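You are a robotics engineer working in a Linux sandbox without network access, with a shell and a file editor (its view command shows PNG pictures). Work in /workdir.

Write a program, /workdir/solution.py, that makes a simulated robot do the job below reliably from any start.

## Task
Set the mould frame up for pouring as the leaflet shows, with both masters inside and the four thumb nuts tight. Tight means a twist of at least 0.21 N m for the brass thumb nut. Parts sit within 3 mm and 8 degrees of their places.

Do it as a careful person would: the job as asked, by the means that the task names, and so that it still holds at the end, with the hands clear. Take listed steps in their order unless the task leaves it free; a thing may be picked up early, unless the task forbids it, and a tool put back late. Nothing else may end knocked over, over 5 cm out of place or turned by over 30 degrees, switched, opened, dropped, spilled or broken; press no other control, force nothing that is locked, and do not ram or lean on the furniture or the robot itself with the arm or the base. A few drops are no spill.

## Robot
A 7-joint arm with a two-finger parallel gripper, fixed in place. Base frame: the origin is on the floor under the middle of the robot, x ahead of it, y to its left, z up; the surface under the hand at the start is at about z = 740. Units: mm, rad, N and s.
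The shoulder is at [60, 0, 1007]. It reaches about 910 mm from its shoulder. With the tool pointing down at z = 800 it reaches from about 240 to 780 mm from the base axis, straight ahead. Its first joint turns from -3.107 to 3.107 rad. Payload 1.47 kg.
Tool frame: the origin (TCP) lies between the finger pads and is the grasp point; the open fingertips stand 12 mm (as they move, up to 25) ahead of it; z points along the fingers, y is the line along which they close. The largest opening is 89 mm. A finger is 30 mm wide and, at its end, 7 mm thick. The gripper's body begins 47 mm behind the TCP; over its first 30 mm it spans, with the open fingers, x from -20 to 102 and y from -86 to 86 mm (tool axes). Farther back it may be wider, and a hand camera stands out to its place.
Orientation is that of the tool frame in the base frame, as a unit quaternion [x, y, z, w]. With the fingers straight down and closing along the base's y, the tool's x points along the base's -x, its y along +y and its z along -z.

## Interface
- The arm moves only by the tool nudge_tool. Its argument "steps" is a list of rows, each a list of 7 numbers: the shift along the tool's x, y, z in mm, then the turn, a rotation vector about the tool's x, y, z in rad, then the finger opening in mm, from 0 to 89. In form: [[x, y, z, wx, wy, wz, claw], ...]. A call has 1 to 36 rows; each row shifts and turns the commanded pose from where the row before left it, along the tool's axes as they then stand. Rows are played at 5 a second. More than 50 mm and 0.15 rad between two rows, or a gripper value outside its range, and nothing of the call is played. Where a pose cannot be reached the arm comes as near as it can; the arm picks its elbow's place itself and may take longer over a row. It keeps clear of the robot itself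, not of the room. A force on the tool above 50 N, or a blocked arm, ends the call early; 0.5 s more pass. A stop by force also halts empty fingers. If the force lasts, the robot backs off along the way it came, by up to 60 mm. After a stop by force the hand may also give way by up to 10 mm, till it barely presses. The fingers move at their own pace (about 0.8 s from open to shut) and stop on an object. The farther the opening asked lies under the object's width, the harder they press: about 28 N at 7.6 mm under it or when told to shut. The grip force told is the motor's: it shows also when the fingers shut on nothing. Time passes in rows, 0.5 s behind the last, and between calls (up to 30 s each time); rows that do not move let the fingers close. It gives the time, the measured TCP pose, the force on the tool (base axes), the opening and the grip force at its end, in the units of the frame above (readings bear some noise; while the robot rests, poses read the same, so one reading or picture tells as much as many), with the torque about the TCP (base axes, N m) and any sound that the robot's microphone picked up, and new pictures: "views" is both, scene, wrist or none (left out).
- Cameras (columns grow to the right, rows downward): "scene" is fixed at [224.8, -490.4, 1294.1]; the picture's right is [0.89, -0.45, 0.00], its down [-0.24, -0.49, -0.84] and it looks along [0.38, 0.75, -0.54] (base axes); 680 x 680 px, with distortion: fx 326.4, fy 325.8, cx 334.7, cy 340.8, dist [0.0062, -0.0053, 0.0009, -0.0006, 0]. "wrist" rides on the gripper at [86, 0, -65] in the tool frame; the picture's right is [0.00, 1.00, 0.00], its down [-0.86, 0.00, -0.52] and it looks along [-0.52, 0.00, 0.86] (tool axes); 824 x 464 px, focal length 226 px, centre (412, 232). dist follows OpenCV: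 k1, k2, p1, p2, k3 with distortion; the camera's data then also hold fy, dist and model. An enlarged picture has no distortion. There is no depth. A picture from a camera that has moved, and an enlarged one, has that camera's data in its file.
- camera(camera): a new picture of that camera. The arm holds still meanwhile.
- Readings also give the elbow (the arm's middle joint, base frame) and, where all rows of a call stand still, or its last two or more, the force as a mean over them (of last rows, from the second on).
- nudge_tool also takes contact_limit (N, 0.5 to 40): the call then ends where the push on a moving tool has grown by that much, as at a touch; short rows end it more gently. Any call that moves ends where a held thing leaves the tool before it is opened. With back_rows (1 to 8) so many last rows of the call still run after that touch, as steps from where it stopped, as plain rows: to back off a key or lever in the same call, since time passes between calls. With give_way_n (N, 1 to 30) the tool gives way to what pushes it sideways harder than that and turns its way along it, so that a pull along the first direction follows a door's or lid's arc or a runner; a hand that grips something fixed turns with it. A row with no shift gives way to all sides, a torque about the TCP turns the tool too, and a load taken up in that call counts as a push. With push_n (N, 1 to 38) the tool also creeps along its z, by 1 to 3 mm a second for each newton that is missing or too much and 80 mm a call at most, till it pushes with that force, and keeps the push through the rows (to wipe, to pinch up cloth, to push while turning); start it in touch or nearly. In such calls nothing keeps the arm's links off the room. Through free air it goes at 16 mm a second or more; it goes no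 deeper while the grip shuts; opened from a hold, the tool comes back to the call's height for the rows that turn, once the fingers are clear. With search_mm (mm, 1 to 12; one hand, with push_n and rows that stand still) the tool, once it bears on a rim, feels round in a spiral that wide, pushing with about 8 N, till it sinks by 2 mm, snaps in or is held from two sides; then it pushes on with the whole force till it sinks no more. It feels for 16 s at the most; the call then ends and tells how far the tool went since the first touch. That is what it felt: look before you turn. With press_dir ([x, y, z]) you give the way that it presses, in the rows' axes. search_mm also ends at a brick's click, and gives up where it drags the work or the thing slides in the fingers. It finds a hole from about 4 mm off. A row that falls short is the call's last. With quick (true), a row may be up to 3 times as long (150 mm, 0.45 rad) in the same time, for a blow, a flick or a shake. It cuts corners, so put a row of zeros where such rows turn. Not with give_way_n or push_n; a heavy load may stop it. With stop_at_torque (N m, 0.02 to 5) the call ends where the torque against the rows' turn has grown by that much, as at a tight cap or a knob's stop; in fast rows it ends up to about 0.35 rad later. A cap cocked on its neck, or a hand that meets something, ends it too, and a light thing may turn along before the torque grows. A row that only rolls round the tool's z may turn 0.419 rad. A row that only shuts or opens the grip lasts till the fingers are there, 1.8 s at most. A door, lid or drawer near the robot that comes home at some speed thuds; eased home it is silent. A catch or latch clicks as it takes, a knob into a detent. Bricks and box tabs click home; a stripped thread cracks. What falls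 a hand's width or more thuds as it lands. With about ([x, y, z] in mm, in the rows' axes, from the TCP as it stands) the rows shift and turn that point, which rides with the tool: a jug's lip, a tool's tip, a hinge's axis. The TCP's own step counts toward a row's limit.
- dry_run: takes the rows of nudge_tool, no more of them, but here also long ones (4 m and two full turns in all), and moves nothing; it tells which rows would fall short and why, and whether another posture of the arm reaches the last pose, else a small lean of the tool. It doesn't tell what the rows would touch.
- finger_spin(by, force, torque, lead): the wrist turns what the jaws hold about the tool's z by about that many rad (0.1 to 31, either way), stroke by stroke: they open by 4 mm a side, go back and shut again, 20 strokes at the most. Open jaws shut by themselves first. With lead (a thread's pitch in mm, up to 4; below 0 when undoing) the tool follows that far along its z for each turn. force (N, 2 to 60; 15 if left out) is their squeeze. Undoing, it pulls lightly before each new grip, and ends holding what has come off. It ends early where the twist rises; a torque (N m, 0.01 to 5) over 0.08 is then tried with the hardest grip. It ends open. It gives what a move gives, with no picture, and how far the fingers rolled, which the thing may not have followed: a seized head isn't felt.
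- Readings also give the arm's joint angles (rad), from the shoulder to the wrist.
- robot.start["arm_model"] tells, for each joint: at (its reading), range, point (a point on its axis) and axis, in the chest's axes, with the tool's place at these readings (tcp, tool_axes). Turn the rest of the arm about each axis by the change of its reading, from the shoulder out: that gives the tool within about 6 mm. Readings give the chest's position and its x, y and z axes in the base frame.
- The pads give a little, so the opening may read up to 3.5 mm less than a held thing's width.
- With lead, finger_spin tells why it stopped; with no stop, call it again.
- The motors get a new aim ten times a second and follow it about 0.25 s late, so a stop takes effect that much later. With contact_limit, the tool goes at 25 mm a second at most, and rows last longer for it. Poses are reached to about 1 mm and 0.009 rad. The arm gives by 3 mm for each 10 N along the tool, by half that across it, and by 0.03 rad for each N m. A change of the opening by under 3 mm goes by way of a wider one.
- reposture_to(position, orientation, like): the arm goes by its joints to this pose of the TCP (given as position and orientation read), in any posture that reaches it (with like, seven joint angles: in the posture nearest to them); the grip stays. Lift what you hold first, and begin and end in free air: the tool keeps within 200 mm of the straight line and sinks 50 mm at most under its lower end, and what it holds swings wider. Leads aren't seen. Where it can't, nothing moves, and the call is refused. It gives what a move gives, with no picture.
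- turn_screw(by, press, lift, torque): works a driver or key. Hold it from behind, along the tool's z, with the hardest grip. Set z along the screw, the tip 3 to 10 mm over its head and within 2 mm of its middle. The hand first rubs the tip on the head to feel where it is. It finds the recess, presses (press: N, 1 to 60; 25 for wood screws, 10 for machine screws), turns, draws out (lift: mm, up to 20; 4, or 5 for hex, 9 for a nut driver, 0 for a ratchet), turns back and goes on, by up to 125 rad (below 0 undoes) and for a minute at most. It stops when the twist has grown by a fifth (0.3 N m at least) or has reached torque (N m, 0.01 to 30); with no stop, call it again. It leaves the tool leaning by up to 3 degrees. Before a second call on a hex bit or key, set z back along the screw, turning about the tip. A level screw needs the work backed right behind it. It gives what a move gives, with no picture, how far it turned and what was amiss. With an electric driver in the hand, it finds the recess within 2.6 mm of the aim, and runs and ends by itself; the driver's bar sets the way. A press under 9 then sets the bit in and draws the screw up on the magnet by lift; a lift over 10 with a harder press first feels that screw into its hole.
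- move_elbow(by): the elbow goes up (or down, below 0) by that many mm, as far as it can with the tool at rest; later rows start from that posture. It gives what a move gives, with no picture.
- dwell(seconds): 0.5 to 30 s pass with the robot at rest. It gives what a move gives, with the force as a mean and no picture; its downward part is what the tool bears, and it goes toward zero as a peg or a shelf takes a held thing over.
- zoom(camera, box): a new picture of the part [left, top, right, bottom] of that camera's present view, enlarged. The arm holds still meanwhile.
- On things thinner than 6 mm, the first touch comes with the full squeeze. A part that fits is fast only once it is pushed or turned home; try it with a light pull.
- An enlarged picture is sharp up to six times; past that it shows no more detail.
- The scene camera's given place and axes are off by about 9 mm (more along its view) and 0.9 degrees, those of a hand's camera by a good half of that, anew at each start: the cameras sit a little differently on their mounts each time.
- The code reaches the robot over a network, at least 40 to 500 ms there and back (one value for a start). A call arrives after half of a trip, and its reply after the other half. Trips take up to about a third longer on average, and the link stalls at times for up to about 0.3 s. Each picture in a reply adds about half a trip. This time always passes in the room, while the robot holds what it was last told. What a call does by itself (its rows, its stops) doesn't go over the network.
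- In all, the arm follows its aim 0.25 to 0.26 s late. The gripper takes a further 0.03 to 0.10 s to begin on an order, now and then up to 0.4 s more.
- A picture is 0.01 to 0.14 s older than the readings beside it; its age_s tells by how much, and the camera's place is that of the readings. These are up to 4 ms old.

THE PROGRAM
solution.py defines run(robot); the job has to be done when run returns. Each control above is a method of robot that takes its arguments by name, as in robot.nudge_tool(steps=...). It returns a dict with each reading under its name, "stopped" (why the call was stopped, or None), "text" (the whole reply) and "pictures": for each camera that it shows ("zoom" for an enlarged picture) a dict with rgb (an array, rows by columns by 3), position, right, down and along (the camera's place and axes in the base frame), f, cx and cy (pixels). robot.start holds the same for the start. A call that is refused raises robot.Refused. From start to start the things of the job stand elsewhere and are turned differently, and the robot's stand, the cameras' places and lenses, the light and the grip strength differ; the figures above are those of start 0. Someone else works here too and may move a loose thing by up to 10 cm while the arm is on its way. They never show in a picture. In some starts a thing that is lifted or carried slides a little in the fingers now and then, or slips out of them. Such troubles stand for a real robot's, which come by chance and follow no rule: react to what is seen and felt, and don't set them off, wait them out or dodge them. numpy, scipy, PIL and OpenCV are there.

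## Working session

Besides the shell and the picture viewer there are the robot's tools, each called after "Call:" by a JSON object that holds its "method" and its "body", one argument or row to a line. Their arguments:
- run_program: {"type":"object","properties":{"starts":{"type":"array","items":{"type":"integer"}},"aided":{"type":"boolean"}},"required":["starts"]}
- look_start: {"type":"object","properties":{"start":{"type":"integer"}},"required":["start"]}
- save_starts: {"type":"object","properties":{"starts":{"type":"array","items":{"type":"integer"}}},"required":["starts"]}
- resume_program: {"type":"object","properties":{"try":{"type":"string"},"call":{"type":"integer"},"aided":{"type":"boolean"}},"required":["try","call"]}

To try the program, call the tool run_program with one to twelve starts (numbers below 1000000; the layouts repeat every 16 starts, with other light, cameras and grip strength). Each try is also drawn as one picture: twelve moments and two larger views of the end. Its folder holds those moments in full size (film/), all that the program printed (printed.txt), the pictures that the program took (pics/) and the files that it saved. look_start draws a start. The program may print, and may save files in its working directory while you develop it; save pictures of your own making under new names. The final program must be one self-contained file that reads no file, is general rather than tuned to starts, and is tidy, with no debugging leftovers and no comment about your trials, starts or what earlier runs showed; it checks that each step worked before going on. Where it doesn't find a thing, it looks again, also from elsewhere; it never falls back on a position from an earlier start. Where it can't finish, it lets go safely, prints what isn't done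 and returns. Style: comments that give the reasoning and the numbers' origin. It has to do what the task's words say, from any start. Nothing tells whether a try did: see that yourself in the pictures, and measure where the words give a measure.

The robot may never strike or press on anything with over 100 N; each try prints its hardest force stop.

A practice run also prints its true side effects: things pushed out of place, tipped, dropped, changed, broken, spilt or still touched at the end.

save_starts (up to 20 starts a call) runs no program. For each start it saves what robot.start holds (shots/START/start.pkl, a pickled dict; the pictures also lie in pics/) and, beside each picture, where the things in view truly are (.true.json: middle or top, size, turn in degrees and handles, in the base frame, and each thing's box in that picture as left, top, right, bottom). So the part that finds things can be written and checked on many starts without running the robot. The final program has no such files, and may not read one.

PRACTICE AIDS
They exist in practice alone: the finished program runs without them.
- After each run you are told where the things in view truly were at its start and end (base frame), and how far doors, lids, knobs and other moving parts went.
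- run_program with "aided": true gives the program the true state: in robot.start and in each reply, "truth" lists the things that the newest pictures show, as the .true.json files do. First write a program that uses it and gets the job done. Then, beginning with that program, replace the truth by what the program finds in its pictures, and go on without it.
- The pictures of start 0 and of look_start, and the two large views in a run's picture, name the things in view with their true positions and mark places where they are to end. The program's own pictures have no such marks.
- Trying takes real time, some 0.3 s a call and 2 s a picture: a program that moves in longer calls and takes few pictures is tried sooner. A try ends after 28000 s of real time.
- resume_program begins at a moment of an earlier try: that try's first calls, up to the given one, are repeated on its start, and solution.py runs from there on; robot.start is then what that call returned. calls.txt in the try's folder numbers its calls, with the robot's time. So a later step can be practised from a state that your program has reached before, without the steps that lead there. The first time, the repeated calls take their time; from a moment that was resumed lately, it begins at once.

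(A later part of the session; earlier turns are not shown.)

```bash
cd /workdir; wc -l dev/src/*.py; cat dev/build.sh
```

```text
   151 dev/src/a_head.py
   267 dev/src/b_parts.py
   186 dev/src/c_arm.py
    98 dev/src/d_view.py
   174 dev/src/e_fit.py
   302 dev/src/f_find.py
   197 dev/src/g_plan.py
   380 dev/src/h_bench.py
   411 dev/src/i_work.py
  2166 total
#!/bin/bash
# usage: build.sh [final | extra files...]
cd /workdir
cat dev/src/*.py > dev/sol.py
if [ "$1" = final ]; then cp dev/sol.py solution.py; else cat dev/sol.py "$@" dev/rec.py > solution.py; fi
echo 'DBG = print' >> dev/sol.py
python3 -m py_compile solution.py && wc -l solution.py
```

```bash
cd /workdir; cat dev/src/a_head.py dev/src/b_parts.py dev/src/c_arm.py
```

```text
"""Sets the mould frame up for pouring, in the leaflet's order.

Keys, masters, corner posts, short walls, long walls, top plate, thumb nuts, funnel.

All finding is done with the wrist camera, whose mount is first calibrated on the mould's floor. Things are found
roughly by colour in wide pictures, then to a few tenths of a millimetre by fitting their outline in enlarged ones.
Each part is looked at before the grasp, in the fingers and in its place. Units: mm, rad, N, s.
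"""
import collections
import contextlib
import functools
import itertools

import cv2
import numpy as np
from scipy.optimize import least_squares
from scipy.spatial import ConvexHull, cKDTree
from scipy.spatial.transform import Rotation

X, Y, Z = np.eye(3)
DEG = np.pi / 180


class Trouble(Exception):
    """A step did not work out; the text says which and how."""


# ---------------------------------------------------------------------------------------------------------------------
# Geometry
# ---------------------------------------------------------------------------------------------------------------------

def norm(v):
    return np.linalg.norm(v, axis=-1)


def unit(v):
    return v / np.maximum(norm(v), 1e-9)[..., None]


def wrap(angle, period=2 * np.pi):
    return (angle + period / 2) % period - period / 2


def turn(vector):
    return cv2.Rodrigues(np.asarray(vector, float))[0]


def turn_vector(matrix):
    return Rotation.from_matrix(matrix).as_rotvec()


def level(angle):
    """The horizontal unit vector with this heading."""
    return np.array([np.cos(angle), np.sin(angle), 0.0])


def heading(v):
    return np.arctan2(v[1], v[0])


class Pose:
    """A rigid frame: place p and axes R (as columns). Calling it takes points from that frame to its parent."""

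    def __init__(self, p=(0, 0, 0), R=np.eye(3)):
        self.p, self.R = np.array(p, float), np.array(R, float)

    def __call__(self, points):
        return np.asarray(points, float) @ self.R.T + self.p

    def __matmul__(self, other):
        return Pose(self(other.p), self.R @ other.R)

    def inv(self):
        return Pose(-self.p @ self.R, self.R.T)

    def shifted(self, by):
        return Pose(self.p + by, self.R)

    def turned(self, vector, about):
        R = turn(vector)
        return Pose(R @ (self.p - about) + about, R @ self.R)

    @property
    def yaw(self):
        return heading(self.R[:, 0])

    @property
    def lean(self):
        """The angle between its z axis and straight up."""
        return np.arccos(np.clip(self.R[2, 2], -1, 1))


def upright(p, yaw=0.0):
    return Pose(p, turn(Z * yaw))


def tool_axes(yaw, tilt=0.0):
    """Fingers down with the camera toward the heading yaw, then swung by tilt toward the camera's side."""
    return turn(Z * yaw) @ np.diag([1.0, -1.0, -1.0]) @ turn(Y * tilt)


def box(x, y, z):
    """The corners of a box; each extent is (from, to) or a half width."""
    return np.array(list(itertools.product(*[(-e, e) if np.isscalar(e) else e for e in (x, y, z)])), float)


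def lathe(*profile, sides=32):
    """The corners of a convex solid of revolution with this (radius, height) profile."""
    ring = np.array([level(a) for a in np.arange(sides) * 2 * np.pi / sides])
    return np.concatenate([ring * r + Z * h for r, h in profile])


class Solid:
    """A shape made of convex pieces, each given by its corners."""

    def __init__(self, *pieces):
        self.pieces = pieces
        self.hulls = [ConvexHull(piece) for piece in pieces]
        self.planes = [np.unique(hull.equations.round(5), axis=0) for hull in self.hulls]
        self.corners = np.concatenate(pieces)
        self.middle = (self.corners.min(0) + self.corners.max(0)) / 2
        self.size = np.ptp(self.corners, axis=0)

    def distances(self, points):
        """About how far the points are outside the solid; below 0 inside."""
        return np.min([(points @ planes[:, :3].T + planes[:, 3]).max(1) for planes in self.planes], axis=0)

    def hides(self, eye, points, margin=0.0):
        """Which points lie behind the solid, grown by margin, for this eye (all in the solid's frame)."""
        hidden = np.zeros(len(points), bool)
        for planes in self.planes:
            outside = planes[:, :3] @ eye + planes[:, 3] - margin
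            closing = (eye - points) @ planes[:, :3].T
            crossing = outside / np.where(abs(closing) < 1e-9, 1e-9, closing)
            enters = np.where(closing >= 0, crossing, 0).max(1)
            leaves = np.where(closing < 0, crossing, 1).min(1)
            hidden |= np.maximum(enters, 0) < np.minimum(leaves, 1)
        return hidden

    def skin(self, spacing):
        """Points that cover the surface, at most about this far apart."""
        points = []
        for piece, hull in zip(self.pieces, self.hulls):
            for a, b, c in piece[hull.simplices]:
                n = int(max(norm(b - a), norm(c - a), norm(c - b)) / spacing * 1.5) + 1
                i, j = np.nonzero(np.add.outer(np.arange(n + 1), np.arange(n + 1)) <= n)
                points.append(a + np.outer(i / n, b - a) + np.outer(j / n, c - a))
        points = np.concatenate([self.corners] + points)
        return points[np.unique(np.round(points / spacing * 1.3), axis=0, return_index=True)[1]]


# ---------------------------------------------------------------------------------------------------------------------
# The hand and the things of the job
# ---------------------------------------------------------------------------------------------------------------------

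def gripper_boxes(opening):
    """The hand as boxes (frame, half sizes) in the tool frame, measured in pictures of it from two sides."""
    tip, half = tip_reach(opening), opening / 2

    def block(x, y, z):
        corners = box(x, y, z)
        return Pose(corners.mean(0)), np.ptp(corners, axis=0) / 2

    def link(a, b, wide):
        a, b = np.array([0, *a]), np.array([0, *b])
        return Pose((a + b) / 2, turn(X * np.arctan2(*(b - a)[:0:-1]))), np.array([wide, norm(b - a) / 2 + 5, 6])

    boxes = [block(22, 52, (-190, -47)), block(38, 40, (-190, -70)),  # the oval body
             block((-57, -30), 25, (-120, -78)),  # connector
             block((66, 110), 16, (-102, -55)), block((30, 80), 6, (-125, -80)),  # camera and its bracket
             block(48, 48, (-300, -190))]  # wrist
    knuckle = np.array([52 + 0.3 * opening, -38 - 0.3 * opening])
    for side in (1, -1):
        inner, outer = (side * (half + 11), tip - 46), (side * (half + 26), tip - 61)
        boxes += [block(15.5, (side * half, side * (half + 7)), (tip - 39, tip)),  # pad
                  block(8, (side * (half + 7), side * (half + 13.5)), (tip - 46, tip - 8)),  # its backing
                  link(inner, (side * 20, -76), 14), link(inner, outer, 9), link(outer, knuckle * (side, 1), 9)]
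    return boxes


@functools.cache
def gripper_solid(opening):
    """What the hand's own camera can see of the hand."""
    boxes = gripper_boxes(opening)
    return Solid(*[frame(box(*half)) for frame, half in boxes[:1] + boxes[6:]])


def rim(height, depth, outlines=(), holes=(), spacing=3.0):
    """Points along the edges of a level face, the way out of the face at each, and how deep its side walls go.

    An outline is a list of corners with the face on its left; a hole is (x, y, radius).
    """
    points, outward = [], []
    for corners in outlines:
        corners = np.array([(*corner, height) for corner in corners], float)
        for a, b in zip(corners, np.roll(corners, -1, 0)):
            n = max(2, int(norm(b - a) / spacing))
            points += [a + (b - a) * (i + 1) / (n + 1) for i in range(n)]
            outward += [np.cross(unit(b - a), Z)] * n
    for x, y, radius in holes:
        n = max(16, int(2 * np.pi * radius / spacing))
        for angle in np.arange(n) * 2 * np.pi / n:
            points.append((x, y, height) + radius * level(angle))
            outward.append(-level(angle))
    return np.array(points), np.array(outward), depth


def mirrored(*corners):
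    """The whole outline of a shape with two mirror lines, from its corners in the first quadrant."""
    half = list(corners) + [(-x, y) for x, y in corners[::-1]]
    return half + [(-x, -y) for x, y in half]


def chroma(colours):
    """Red and blue against green, as logarithms: these don't change with the brightness."""
    logs = np.log(colours + 6.0)
    return logs[..., 0] - logs[..., 1], logs[..., 2] - logs[..., 1]


def ramp(value, zero, one):
    return np.clip((value - zero) / (one - zero), 0, 1)


def tinted(*tints, strictness=1.0):
    """A function that tells how much colours lean from grey toward one of these (red, blue) chromas, from 0 to 1."""
    def likeness(colours):
        red, blue = chroma(colours)
        leans = [(red * r + blue * b - strictness * abs(red * b - blue * r)) / (r * r + b * b) for r, b in tints]
        return ramp(np.max(leans, axis=0), 0.25, 0.55)
    return likeness


def black(colours):
    red, blue = chroma(colours)
    return ramp(colours.max(-1), 115, 75) * ramp(np.hypot(red + 0.03, blue - 0.1), 0.35, 0.2)


def anodised(colours):
    """Black, or the grey of a black face that mirrors the lamp; that is bluer than a shadow on the mat."""
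    red, blue = chroma(colours)
    sheen = ramp(colours.max(-1), 145, 125) * ramp(np.hypot(red + 0.01, blue - 0.17), 0.11, 0.06)
    return np.maximum(black(colours), sheen)


def acrylic(colours):
    """The clear walls take about a seventh of the red out of what lies behind them."""
    red, blue = chroma(colours)
    return ramp(red + 0.3 * blue, -0.04, -0.085) * ramp(red, -0.42, -0.3) * ramp(abs(blue - 0.1), 0.16, 0.12)


def either_way(*axes):
    return np.array([sign * axis for axis in axes for sign in (1, -1)])


def round_stances(tilt):
    """A round part stands on its foot, lies at this tilt, or is upside down."""
    return [Z[None], lathe((np.sin(tilt * DEG), np.cos(tilt * DEG)), sides=120), -Z[None]]


class Kind:
    """A sort of thing. Its frame has the origin under its middle and z up, as it stands in the mould."""

    count = 1
    period = 0.0  # it looks the same when turned by this; 0 if it is round
    rim = None  # the edges to fit, if not the silhouette
    samples = 140  # points on its silhouette
    distinct = 0.8  # how much it speaks against an edge that the far side has the thing's colour too
    good = 0.5  # the least quality of a fit that counts as seeing it
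    marks = ()  # heights at which it shows its colour to the survey
    width = 0.0  # where the fingers take it by its sides
    tips = 0.0  # how high on it the fingertips stand in a straight grip
    waist = 0.0  # the height at which a slanting grip takes it
    corner = 0.0  # how far from its middle, along x, such a grip may take it too
    across = 0.0  # the heading of the pads on it
    straddle = 2.0  # the opening at which the fingertips rest on its top
    stances = ()  # the ways to set it down, best first: for each, the directions in it that may then point up

    def __init__(self, name, solid, likeness, **more):
        self.name, self.solid, self.likeness, self.mark_likeness = name, solid, likeness, likeness
        self.radius, self.height = norm(solid.corners[:, :2]).max(), solid.corners[:, 2].max()
        self.__dict__.update(more)

    def skin(self):
        return self.solid.skin(np.clip(self.radius / 20, 3, 10))

    @property
    def core(self):
        """Points well inside it."""
        return np.concatenate([0.6 * piece + 0.4 * piece.mean(0) for piece in self.solid.pieces])

    @property
    def girth(self):
        """About how high it is when it has fallen over."""
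        return min(self.width, self.height)

    def turns(self, step=10 * DEG):
        return np.arange(0, 2 * np.pi - 0.01, self.period or step)

    def centred(self, middle, R):
        return Pose(middle - R @ self.solid.middle, R)

    def resting(self, spot, R):
        """Its pose when it lies with these axes on level ground, with its middle over this spot."""
        return Pose(spot - R @ self.solid.middle * (1, 1, 0) - Z * (self.solid.corners @ R[2]).min(), R)


def toppled(R, stance):
    """A part's axes turned the shortest way into this stance."""
    up = R @ stance[np.argmax(stance @ R[2])] + 1e-6 * X
    return turn(unit(np.cross(up, Z)) * np.arctan2(norm(up[:2]), up[2])) @ R


# Sizes and colours were measured in calibrated, enlarged pictures of the parts; white paper has a brightness of 200.
TABLE = 740.0
SEAT, FLOOR_TOP, PLATE_SEAT, PLATE_TOP, ROD_TOP = 16.5, 24.0, 76.5, 84.5, 97.0  # heights in the mould frame
RODS = [(x, y) for x in (-65, 65) for y in (-50, 50)]
KEY_HOLES = [(x, y) for x in (-40, 40) for y in (-30, 30)]
FLOOR_HOLES = [(x, y, 5.5) for x, y in KEY_HOLES] + [(-22, 0, 12.5), (24, 0, 9.5)]
RACK_SLOTS, RACK_FLOOR = (np.arange(4) - 1.5) * 36.7, 8.0
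LEAFLET_SLOPE = 60 * DEG
ROOM_WALL = 190.0  # behind the leaflet's foot, less 10 mm in case the stand is askew

FLOOR = Kind("mould floor", Solid(box(61.9, 46.9, (SEAT, FLOOR_TOP))), None,
             rim=rim(FLOOR_TOP, 8, [mirrored((61.9, 38.4), (53.4, 38.4), (53.4, 46.9))], FLOOR_HOLES))
BASE = Kind("mould frame base", Solid(box(85, 70, (0, SEAT)), *FLOOR.solid.pieces,
                                      *[lathe((3, SEAT), (3, ROD_TOP), sides=8) + (*rod, 0) for rod in RODS]), None)
LEAFLET_BOARD = Kind("leaflet", Solid(box((7, 307), 210, (-3, 0))), None,
                     rim=rim(0, 0, [[(7, -210), (307, -210), (307, 210), (7, 210)]], spacing=10))
LEAFLET = Kind("leaflet", Solid(np.r_[box((-3, 7), 210, 0), box((153, 163), 210, (270, 270))],  # board
                                np.r_[box((0, 200), 135, 0), box((153, 170), 135, (270, 270))],  # its props
                                box((0, 200), 210, (0, 5))), None)  # foot

WOOD = tinted((0.23, -0.33))
RACK = Kind("rack", Solid(box(44.5, 70.5, (0, RACK_FLOOR)),
                          *[box(44.5, 3, (0, 20)) + Y * (slot + side) for slot in RACK_SLOTS for side in (-6.3, 6.3)]),
            WOOD, samples=300, mark_likeness=acrylic, marks=(22, 40, 62))  # the survey finds it by its walls
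CRADLE = Kind("cradle", Solid(*[box(6, 70, (0, 14)) + X * x for x in (-43, 43)],
                              *[box(37, 6, (0, 8)) + Y * y for y in (-59, 59)]), WOOD)
BLOCK = Kind("wooden block", Solid(box(20, 20, (0, 30))), WOOD, period=np.pi / 2, marks=(10, 25), good=0.4)

KEY = Kind("blue key", Solid(lathe((4.5, 0), (5, 0.6), (5, 8)), lathe((6.9, 8), (6.9, 18.9), (5.7, 20.6), (3, 22))),
           tinted((-0.41, 0.46)), count=4, marks=(10, 17), width=14, tips=10.2, waist=14, stances=round_stances(90))
TOADSTOOL = Kind("toadstool master", Solid(lathe((11.8, 0), (11.8, 8), (12.7, 14), (10, 28)),
                                           lathe((16.2, 28.3), (16.2, 31.3), (12.5, 38), (7.1, 42), (2, 44.5))),
                 tinted((0.7, -0.07), (0.1, -0.25)), mark_likeness=tinted((0.7, -0.07)), marks=(32, 38),
                 width=33, tips=23.5, waist=30, good=0.25, stances=round_stances(81))
ACORN = Kind("acorn master", Solid(lathe((8.8, 0), (8.8, 10)), lathe((11.8, 10), (14, 15), (13.8, 20)),
                                   lathe((12.6, 20), (12.6, 31), (10.3, 36), (6, 40), (1, 44))),
             tinted((0.3, -0.52), (0.35, -0.2)), marks=(25, 35), width=25.2, tips=23.5, waist=28,
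             stances=round_stances(101))
POST = Kind("corner post", Solid(box(5.4, 5.4, (0, 60)), *[box(3.9, 3.9, (0, 60)) + (x, y, 0)
                                                           for x in (-7.05, 7.05) for y in (-7.05, 7.05)]),
            anodised, mark_likeness=black, count=4, period=np.pi / 2, marks=(10, 30, 52), width=22, tips=33, waist=48,
            good=0.35, straddle=14, stances=[either_way(Z), either_way(X, Y)], distinct=0.4)  # shadows are black too
WALLS = SHORT_WALL, LONG_WALL = [
    Kind(name, Solid(box(half, 2.5, (0, 59))), acrylic, count=2, period=np.pi, samples=400, width=5, tips=37, waist=48,
         corner=half - 20, good=0.35, stances=[either_way(Z), either_way(X), either_way(Y)])
    for name, half in (("short wall", 44), ("long wall", 59))]
PLATE = Kind("top plate", Solid(box(12, 37, (0, 8)), *[box(13, 37, (0, 8)) + X * x for x in (-65, 65)],
                                *[box(78, 13, (0, 8)) + Y * y for y in (-50, 50)]),
             tinted((-1.0, 0.1)), period=np.pi, width=24, tips=-4, waist=4, across=np.pi / 2,
             marks=(20,), stances=[either_way(Z)],
             rim=rim(8, 8, [mirrored((78, 63))] + [np.array(mirrored((20, 37))[::-1]) + (x, 0) for x in (-32, 32)],
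                     [(*rod, 4.1) for rod in RODS] + [(0, 0, 5.7)]))
NUT = Kind("thumb nut", Solid(lathe((7, 0), (7, 4.3)), lathe((13.7, 4.3), (13.7, 13.4))),
           tinted((0.21, -0.92), strictness=1.5), count=4, marks=(7, 12), width=27.5, tips=3.5, waist=8.5, good=0.4,
           stances=round_stances(90),
           rim=rim(13.4, 9, [[13.7 * level(a)[:2] for a in np.arange(24) * 15 * DEG]], [(0, 0, 3.5)]))
ROD_TIP = Kind("rod", Solid(lathe((3, 0), (3, 11.5), (2.2, 12.5), sides=16)),
               lambda colours: 1 - PLATE.likeness(colours))
FUNNEL = Kind("funnel", Solid(lathe((5, 0), (5, 19)), lathe((8.3, 19), (8.3, 23)),
                              lathe((8.3, 23), (20, 39.6), (20, 49.7))),
              tinted((0.75, -1.05), (0.42, -0.4)), mark_likeness=tinted((0.75, -1.05)), marks=(35, 45),
              width=39.5, tips=36, waist=44.5, good=0.35, straddle=28, stances=round_stances(69))


class Thing:
    """Something on the table or in the mould, where it was last seen."""

    def __init__(self, kind, pose, stray=False):
        self.kind, self.pose = kind, pose
        self.stray = stray  # it has been dropped or moved
        self.width = kind.width  # between the pads, while it is held

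    @property
    def middle(self):
        return self.pose(self.kind.solid.middle)

    @property
    def surroundings(self):
        """The corners of a box round it with 6 mm to spare, to aim an enlarged picture at."""
        return self.pose(self.kind.solid.middle + box(*(self.kind.solid.size / 2 + 6)))

    @property
    def skin(self):
        return self.pose(self.kind.skin)

    @property
    def top(self):
        return self.pose(self.kind.solid.corners)[:, 2].max()

    def alike_poses(self):
        """Its pose, and that with its other end taken for the top if both ends are alike; none that is upside down."""
        if len(self.kind.stances[0]) == 1:
            return [self.pose]
        poses = self.pose, self.kind.centred(self.middle, self.pose.R * (1, -1, -1))
        return [pose for pose in poses if pose.lean < 110 * DEG]

    def distances(self, points):
        return self.kind.solid.distances(self.pose.inv()(points))

    def covers(self, spot):
        """Whether it stands over or under this spot."""
        back = self.pose.inv()
        return Solid(self.kind.solid.corners).hides(back(spot + 500 * Z), back(spot[None] - 200 * Z))[0]


# ---------------------------------------------------------------------------------------------------------------------
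# The arm
# ---------------------------------------------------------------------------------------------------------------------

SHOULDER = np.array([60.0, 0.0, 1007.0])
SHUT, WIDE_OPEN = 2.0, 89.0
ROLL_LIMIT = 2.9  # the last joint ends at 3.05 rad either way
STRETCH = 648.0  # upper arm and forearm together, by the arm model


def tip_reach(opening):
    """How far the fingertips stand ahead of the TCP: 12 mm when wide open, and they swing on 55 mm links."""
    return np.sqrt(55.0 ** 2 - (opening / 2 - 9.0) ** 2) - 30.0


def bearing(p):
    return heading(p - SHOULDER)


def wrist_point(tool):
    """Where the forearm ends: by the arm model 247 mm behind the TCP and 76 mm off the tool's axis, robot side."""
    behind = tool.p - 247 * tool.R[:, 2]
    out = level(bearing(behind))
    return behind - 76 * unit(out - tool.R[:, 2] * (out @ tool.R[:, 2]))


def roll_and_swing(tool):
    """The tool's orientation as the wrist's roll (0: camera away from the robot) and a swing from straight down.

    Both are taken in axes that turn with the arm, x pointing away from the robot.
    """
    R = turn(-Z * bearing(tool.p)) @ tool.R
    axis = np.cross(-Z, R[:, 2])
    swing = unit(axis) * np.arctan2(norm(axis), -R[2, 2])
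    return heading(turn(-swing) @ R[:, 0]), swing


def rolled_and_swung(p, roll, swing):
    return Pose(p, turn(Z * bearing(p)) @ turn(swing) @ tool_axes(roll))


def wrist_angles(tool):
    """About what the last three joints read in this pose, with the elbow up and the hand bent forward.

    By the arm model it is 298 mm to the elbow and 351 on to the wrist, 12.75 degrees off the forearm's axis.
    """
    wrist, roll = wrist_point(tool) - SHOULDER, roll_and_swing(tool)[0]
    far = norm(wrist)
    slope = np.arccos(wrist[2] / far) + np.arccos(min((far ** 2 + 351 ** 2 - 298 ** 2) / (2 * 351 * far), 1))
    R = (turn(Z * heading(wrist)) @ turn(Y * (slope + 12.75 * DEG))).T @ tool.R
    return heading(R[:, 2]), np.arccos(min(R[2, 2], 1)), wrap(roll - heading(R[2])) - roll


def bent_back(tool):
    """Whether the hand slants so far outward that it has passed the line of the forearm."""
    return abs(wrist_angles(tool)[0]) > 145 * DEG


def roll_used(tool):
    roll = abs(roll_and_swing(tool)[0])
    return roll if bent_back(tool) else max(roll, abs(wrist_angles(tool)[2]))


def in_reach(tool):
    """Whether the arm can take this pose.

    With the wrist under 165 mm from the shoulder, the elbow folds up. With the hand nearly in line with the forearm,
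    or past it and askew, the wrist swings round into its stops.
    """
    wrist = wrist_point(tool) - SHOULDER
    if not (165 < norm(wrist) < STRETCH and norm(wrist[:2]) > 110 and tool.lean > 110 * DEG):
        return False
    twist, bend, _ = wrist_angles(tool)
    return bend > 0.22 and (abs(twist) < 115 * DEG or bent_back(tool) and bend < 1.5) and roll_used(tool) < ROLL_LIMIT


def withdrawn(tool, by):
    """The tool lifted by this much along its pads, so that these clear a part that leans between them."""
    up = Z - tool.R[:, 1] * tool.R[2, 1]
    return tool.shifted(by * up / up[2])


def drawn_in(tool):
    """The tool drawn toward the robot by as much as the arm would be overstretched."""
    return tool.shifted(-1.1 * level(bearing(tool.p)) * max(0, norm(wrist_point(tool) - SHOULDER) - STRETCH))


def way_between(a, b, step=45.0):
    """Poses from a to b on a straight line, one for each row, with the wrist rolling the way that its joint allows."""
    (roll_a, swing_a), (roll_b, swing_b) = roll_and_swing(a), roll_and_swing(b)
    for n in itertools.count(max(1, int(np.ceil(norm(b.p - a.p) / step)), int(abs(roll_b - roll_a) / 0.2))):
        way = [a] + [rolled_and_swung(a.p + s * (b.p - a.p), roll_a + s * (roll_b - roll_a),
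                                      swing_a + s * (swing_b - swing_a)) for s in np.arange(1, n + 1) / n]
        if all(np.trace(c.R.T @ d.R) > 1 + 2 * np.cos(0.145) for c, d in zip(way, way[1:])):
            return way[1:]


class Arm:
    """Moves the tool by its measured pose and keeps the latest readings."""

    def __init__(self, robot):
        self.robot = robot
        self.claw = WIDE_OPEN
        self.note(robot.start)

    def note(self, reply):
        self.reply = reply
        self.tool = Pose(reply["position"], Rotation.from_quat(reply["orientation"]).as_matrix())
        self.force = np.array(reply.get("mean force", reply["force"]), float)
        self.width, self.angles = reply["grip_width"], np.array(reply["joint angles"])
        return reply["stopped"]

    def call(self, control, **arguments):
        """Works one of the robot's controls; returns why it was stopped, or None."""
        try:
            return self.note(getattr(self.robot, control)(**arguments))
        except self.robot.Refused as refusal:
            raise Trouble(f"the robot refused a call: {refusal}") from refusal

    def play(self, way, **options):
        """Runs the tool through these poses, a row for each; returns why it was stopped, or None."""
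        rows = []
        for a, b in zip([self.tool] + way, way):
            step = a.inv() @ b
            rows.append([round(float(v), 5) for v in (*step.p, *turn_vector(step.R), self.claw)])
        for first in range(0, len(rows), 36):
            if self.call("nudge_tool", steps=rows[first:first + 36], **options):
                return self.reply["stopped"]
            if "push_n" not in options and norm(self.tool.p - way[:first + 36][-1].p) > 9:
                raise Trouble("the arm fell short of a pose")
        return None

    def move(self, goal, step=45.0, **options):
        return self.play(way_between(self.tool, goal, step), **options)

    def press(self, way, force, **options):
        """Runs the tool through these poses while it pushes straight down with this force."""
        self.play(way, push_n=force, press_dir=(-self.tool.R[2]).tolist(), **options)

    def rest(self):
        self.call("dwell", seconds=0.5)

    def grip(self, opening):
        self.claw = float(np.clip(opening, 0, WIDE_OPEN))
        self.play([self.tool])

    def settle(self, goal, across=0.3, along=0.8, angle=0.004, tries=8, point=(0, 0, 0)):
        """Corrects the pose until this point of the tool is where the goal puts it.

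        A move ends some 0.4 mm off at random, and the joints stick on corrections under 1 mm till these add up, so it
        takes a few tries to land within a fit's play.
        """
        for _ in range(tries):
            miss = goal(point) - self.tool(point)
            twist = norm(turn_vector(goal.R @ self.tool.R.T))
            if norm(miss[:2]) < across and abs(miss[2]) < along and twist < angle:
                break
            self.move(goal if twist > angle / 2 else self.tool.shifted(miss))

    def lift_elbow(self):
        """The elbow drifts sideways over many moves, which uses up the wrist's roll; this brings it back up."""
        elbow = np.array(self.reply["elbow"]) - SHOULDER
        if abs(elbow @ level(bearing(wrist_point(self.tool)) + np.pi / 2)) > 75:
            self.call("move_elbow", by=150)

    def unwind(self, low, high):
        """Rolls the tool till the last joint is between these angles."""
        by = np.clip(self.angles[6], low, high) - self.angles[6]
        rolls = np.linspace(0, by, int(np.ceil(abs(by) / 0.14)) + 1)[1:]
        self.play([self.tool @ upright((0, 0, 0), roll) for roll in rolls])

    def reposture(self, goal, angles):
        """Goes by its joints to this pose and posture. It takes stages, as the robot refuses a long way at once."""
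        way = way_between(self.tool, goal)
        stages = int(abs(angles - self.angles).max() / 0.7) + 1
        for k, like in enumerate(np.linspace(self.angles, angles, stages + 1)[1:], 1):
            pose = way[(len(way) - 1) * k // stages]
            if self.call("reposture_to", position=pose.p.tolist(), like=like.tolist(),
                         orientation=Rotation.from_matrix(pose.R).as_quat().tolist()):
                raise Trouble("the arm was stopped on its way: " + self.reply["stopped"])

    def wound_up(self):
        """Whether the upper arm or the forearm is twisted by more than about a quarter turn."""
        return abs(self.angles[2]) > 1.7 or abs(self.angles[4]) > 2
```

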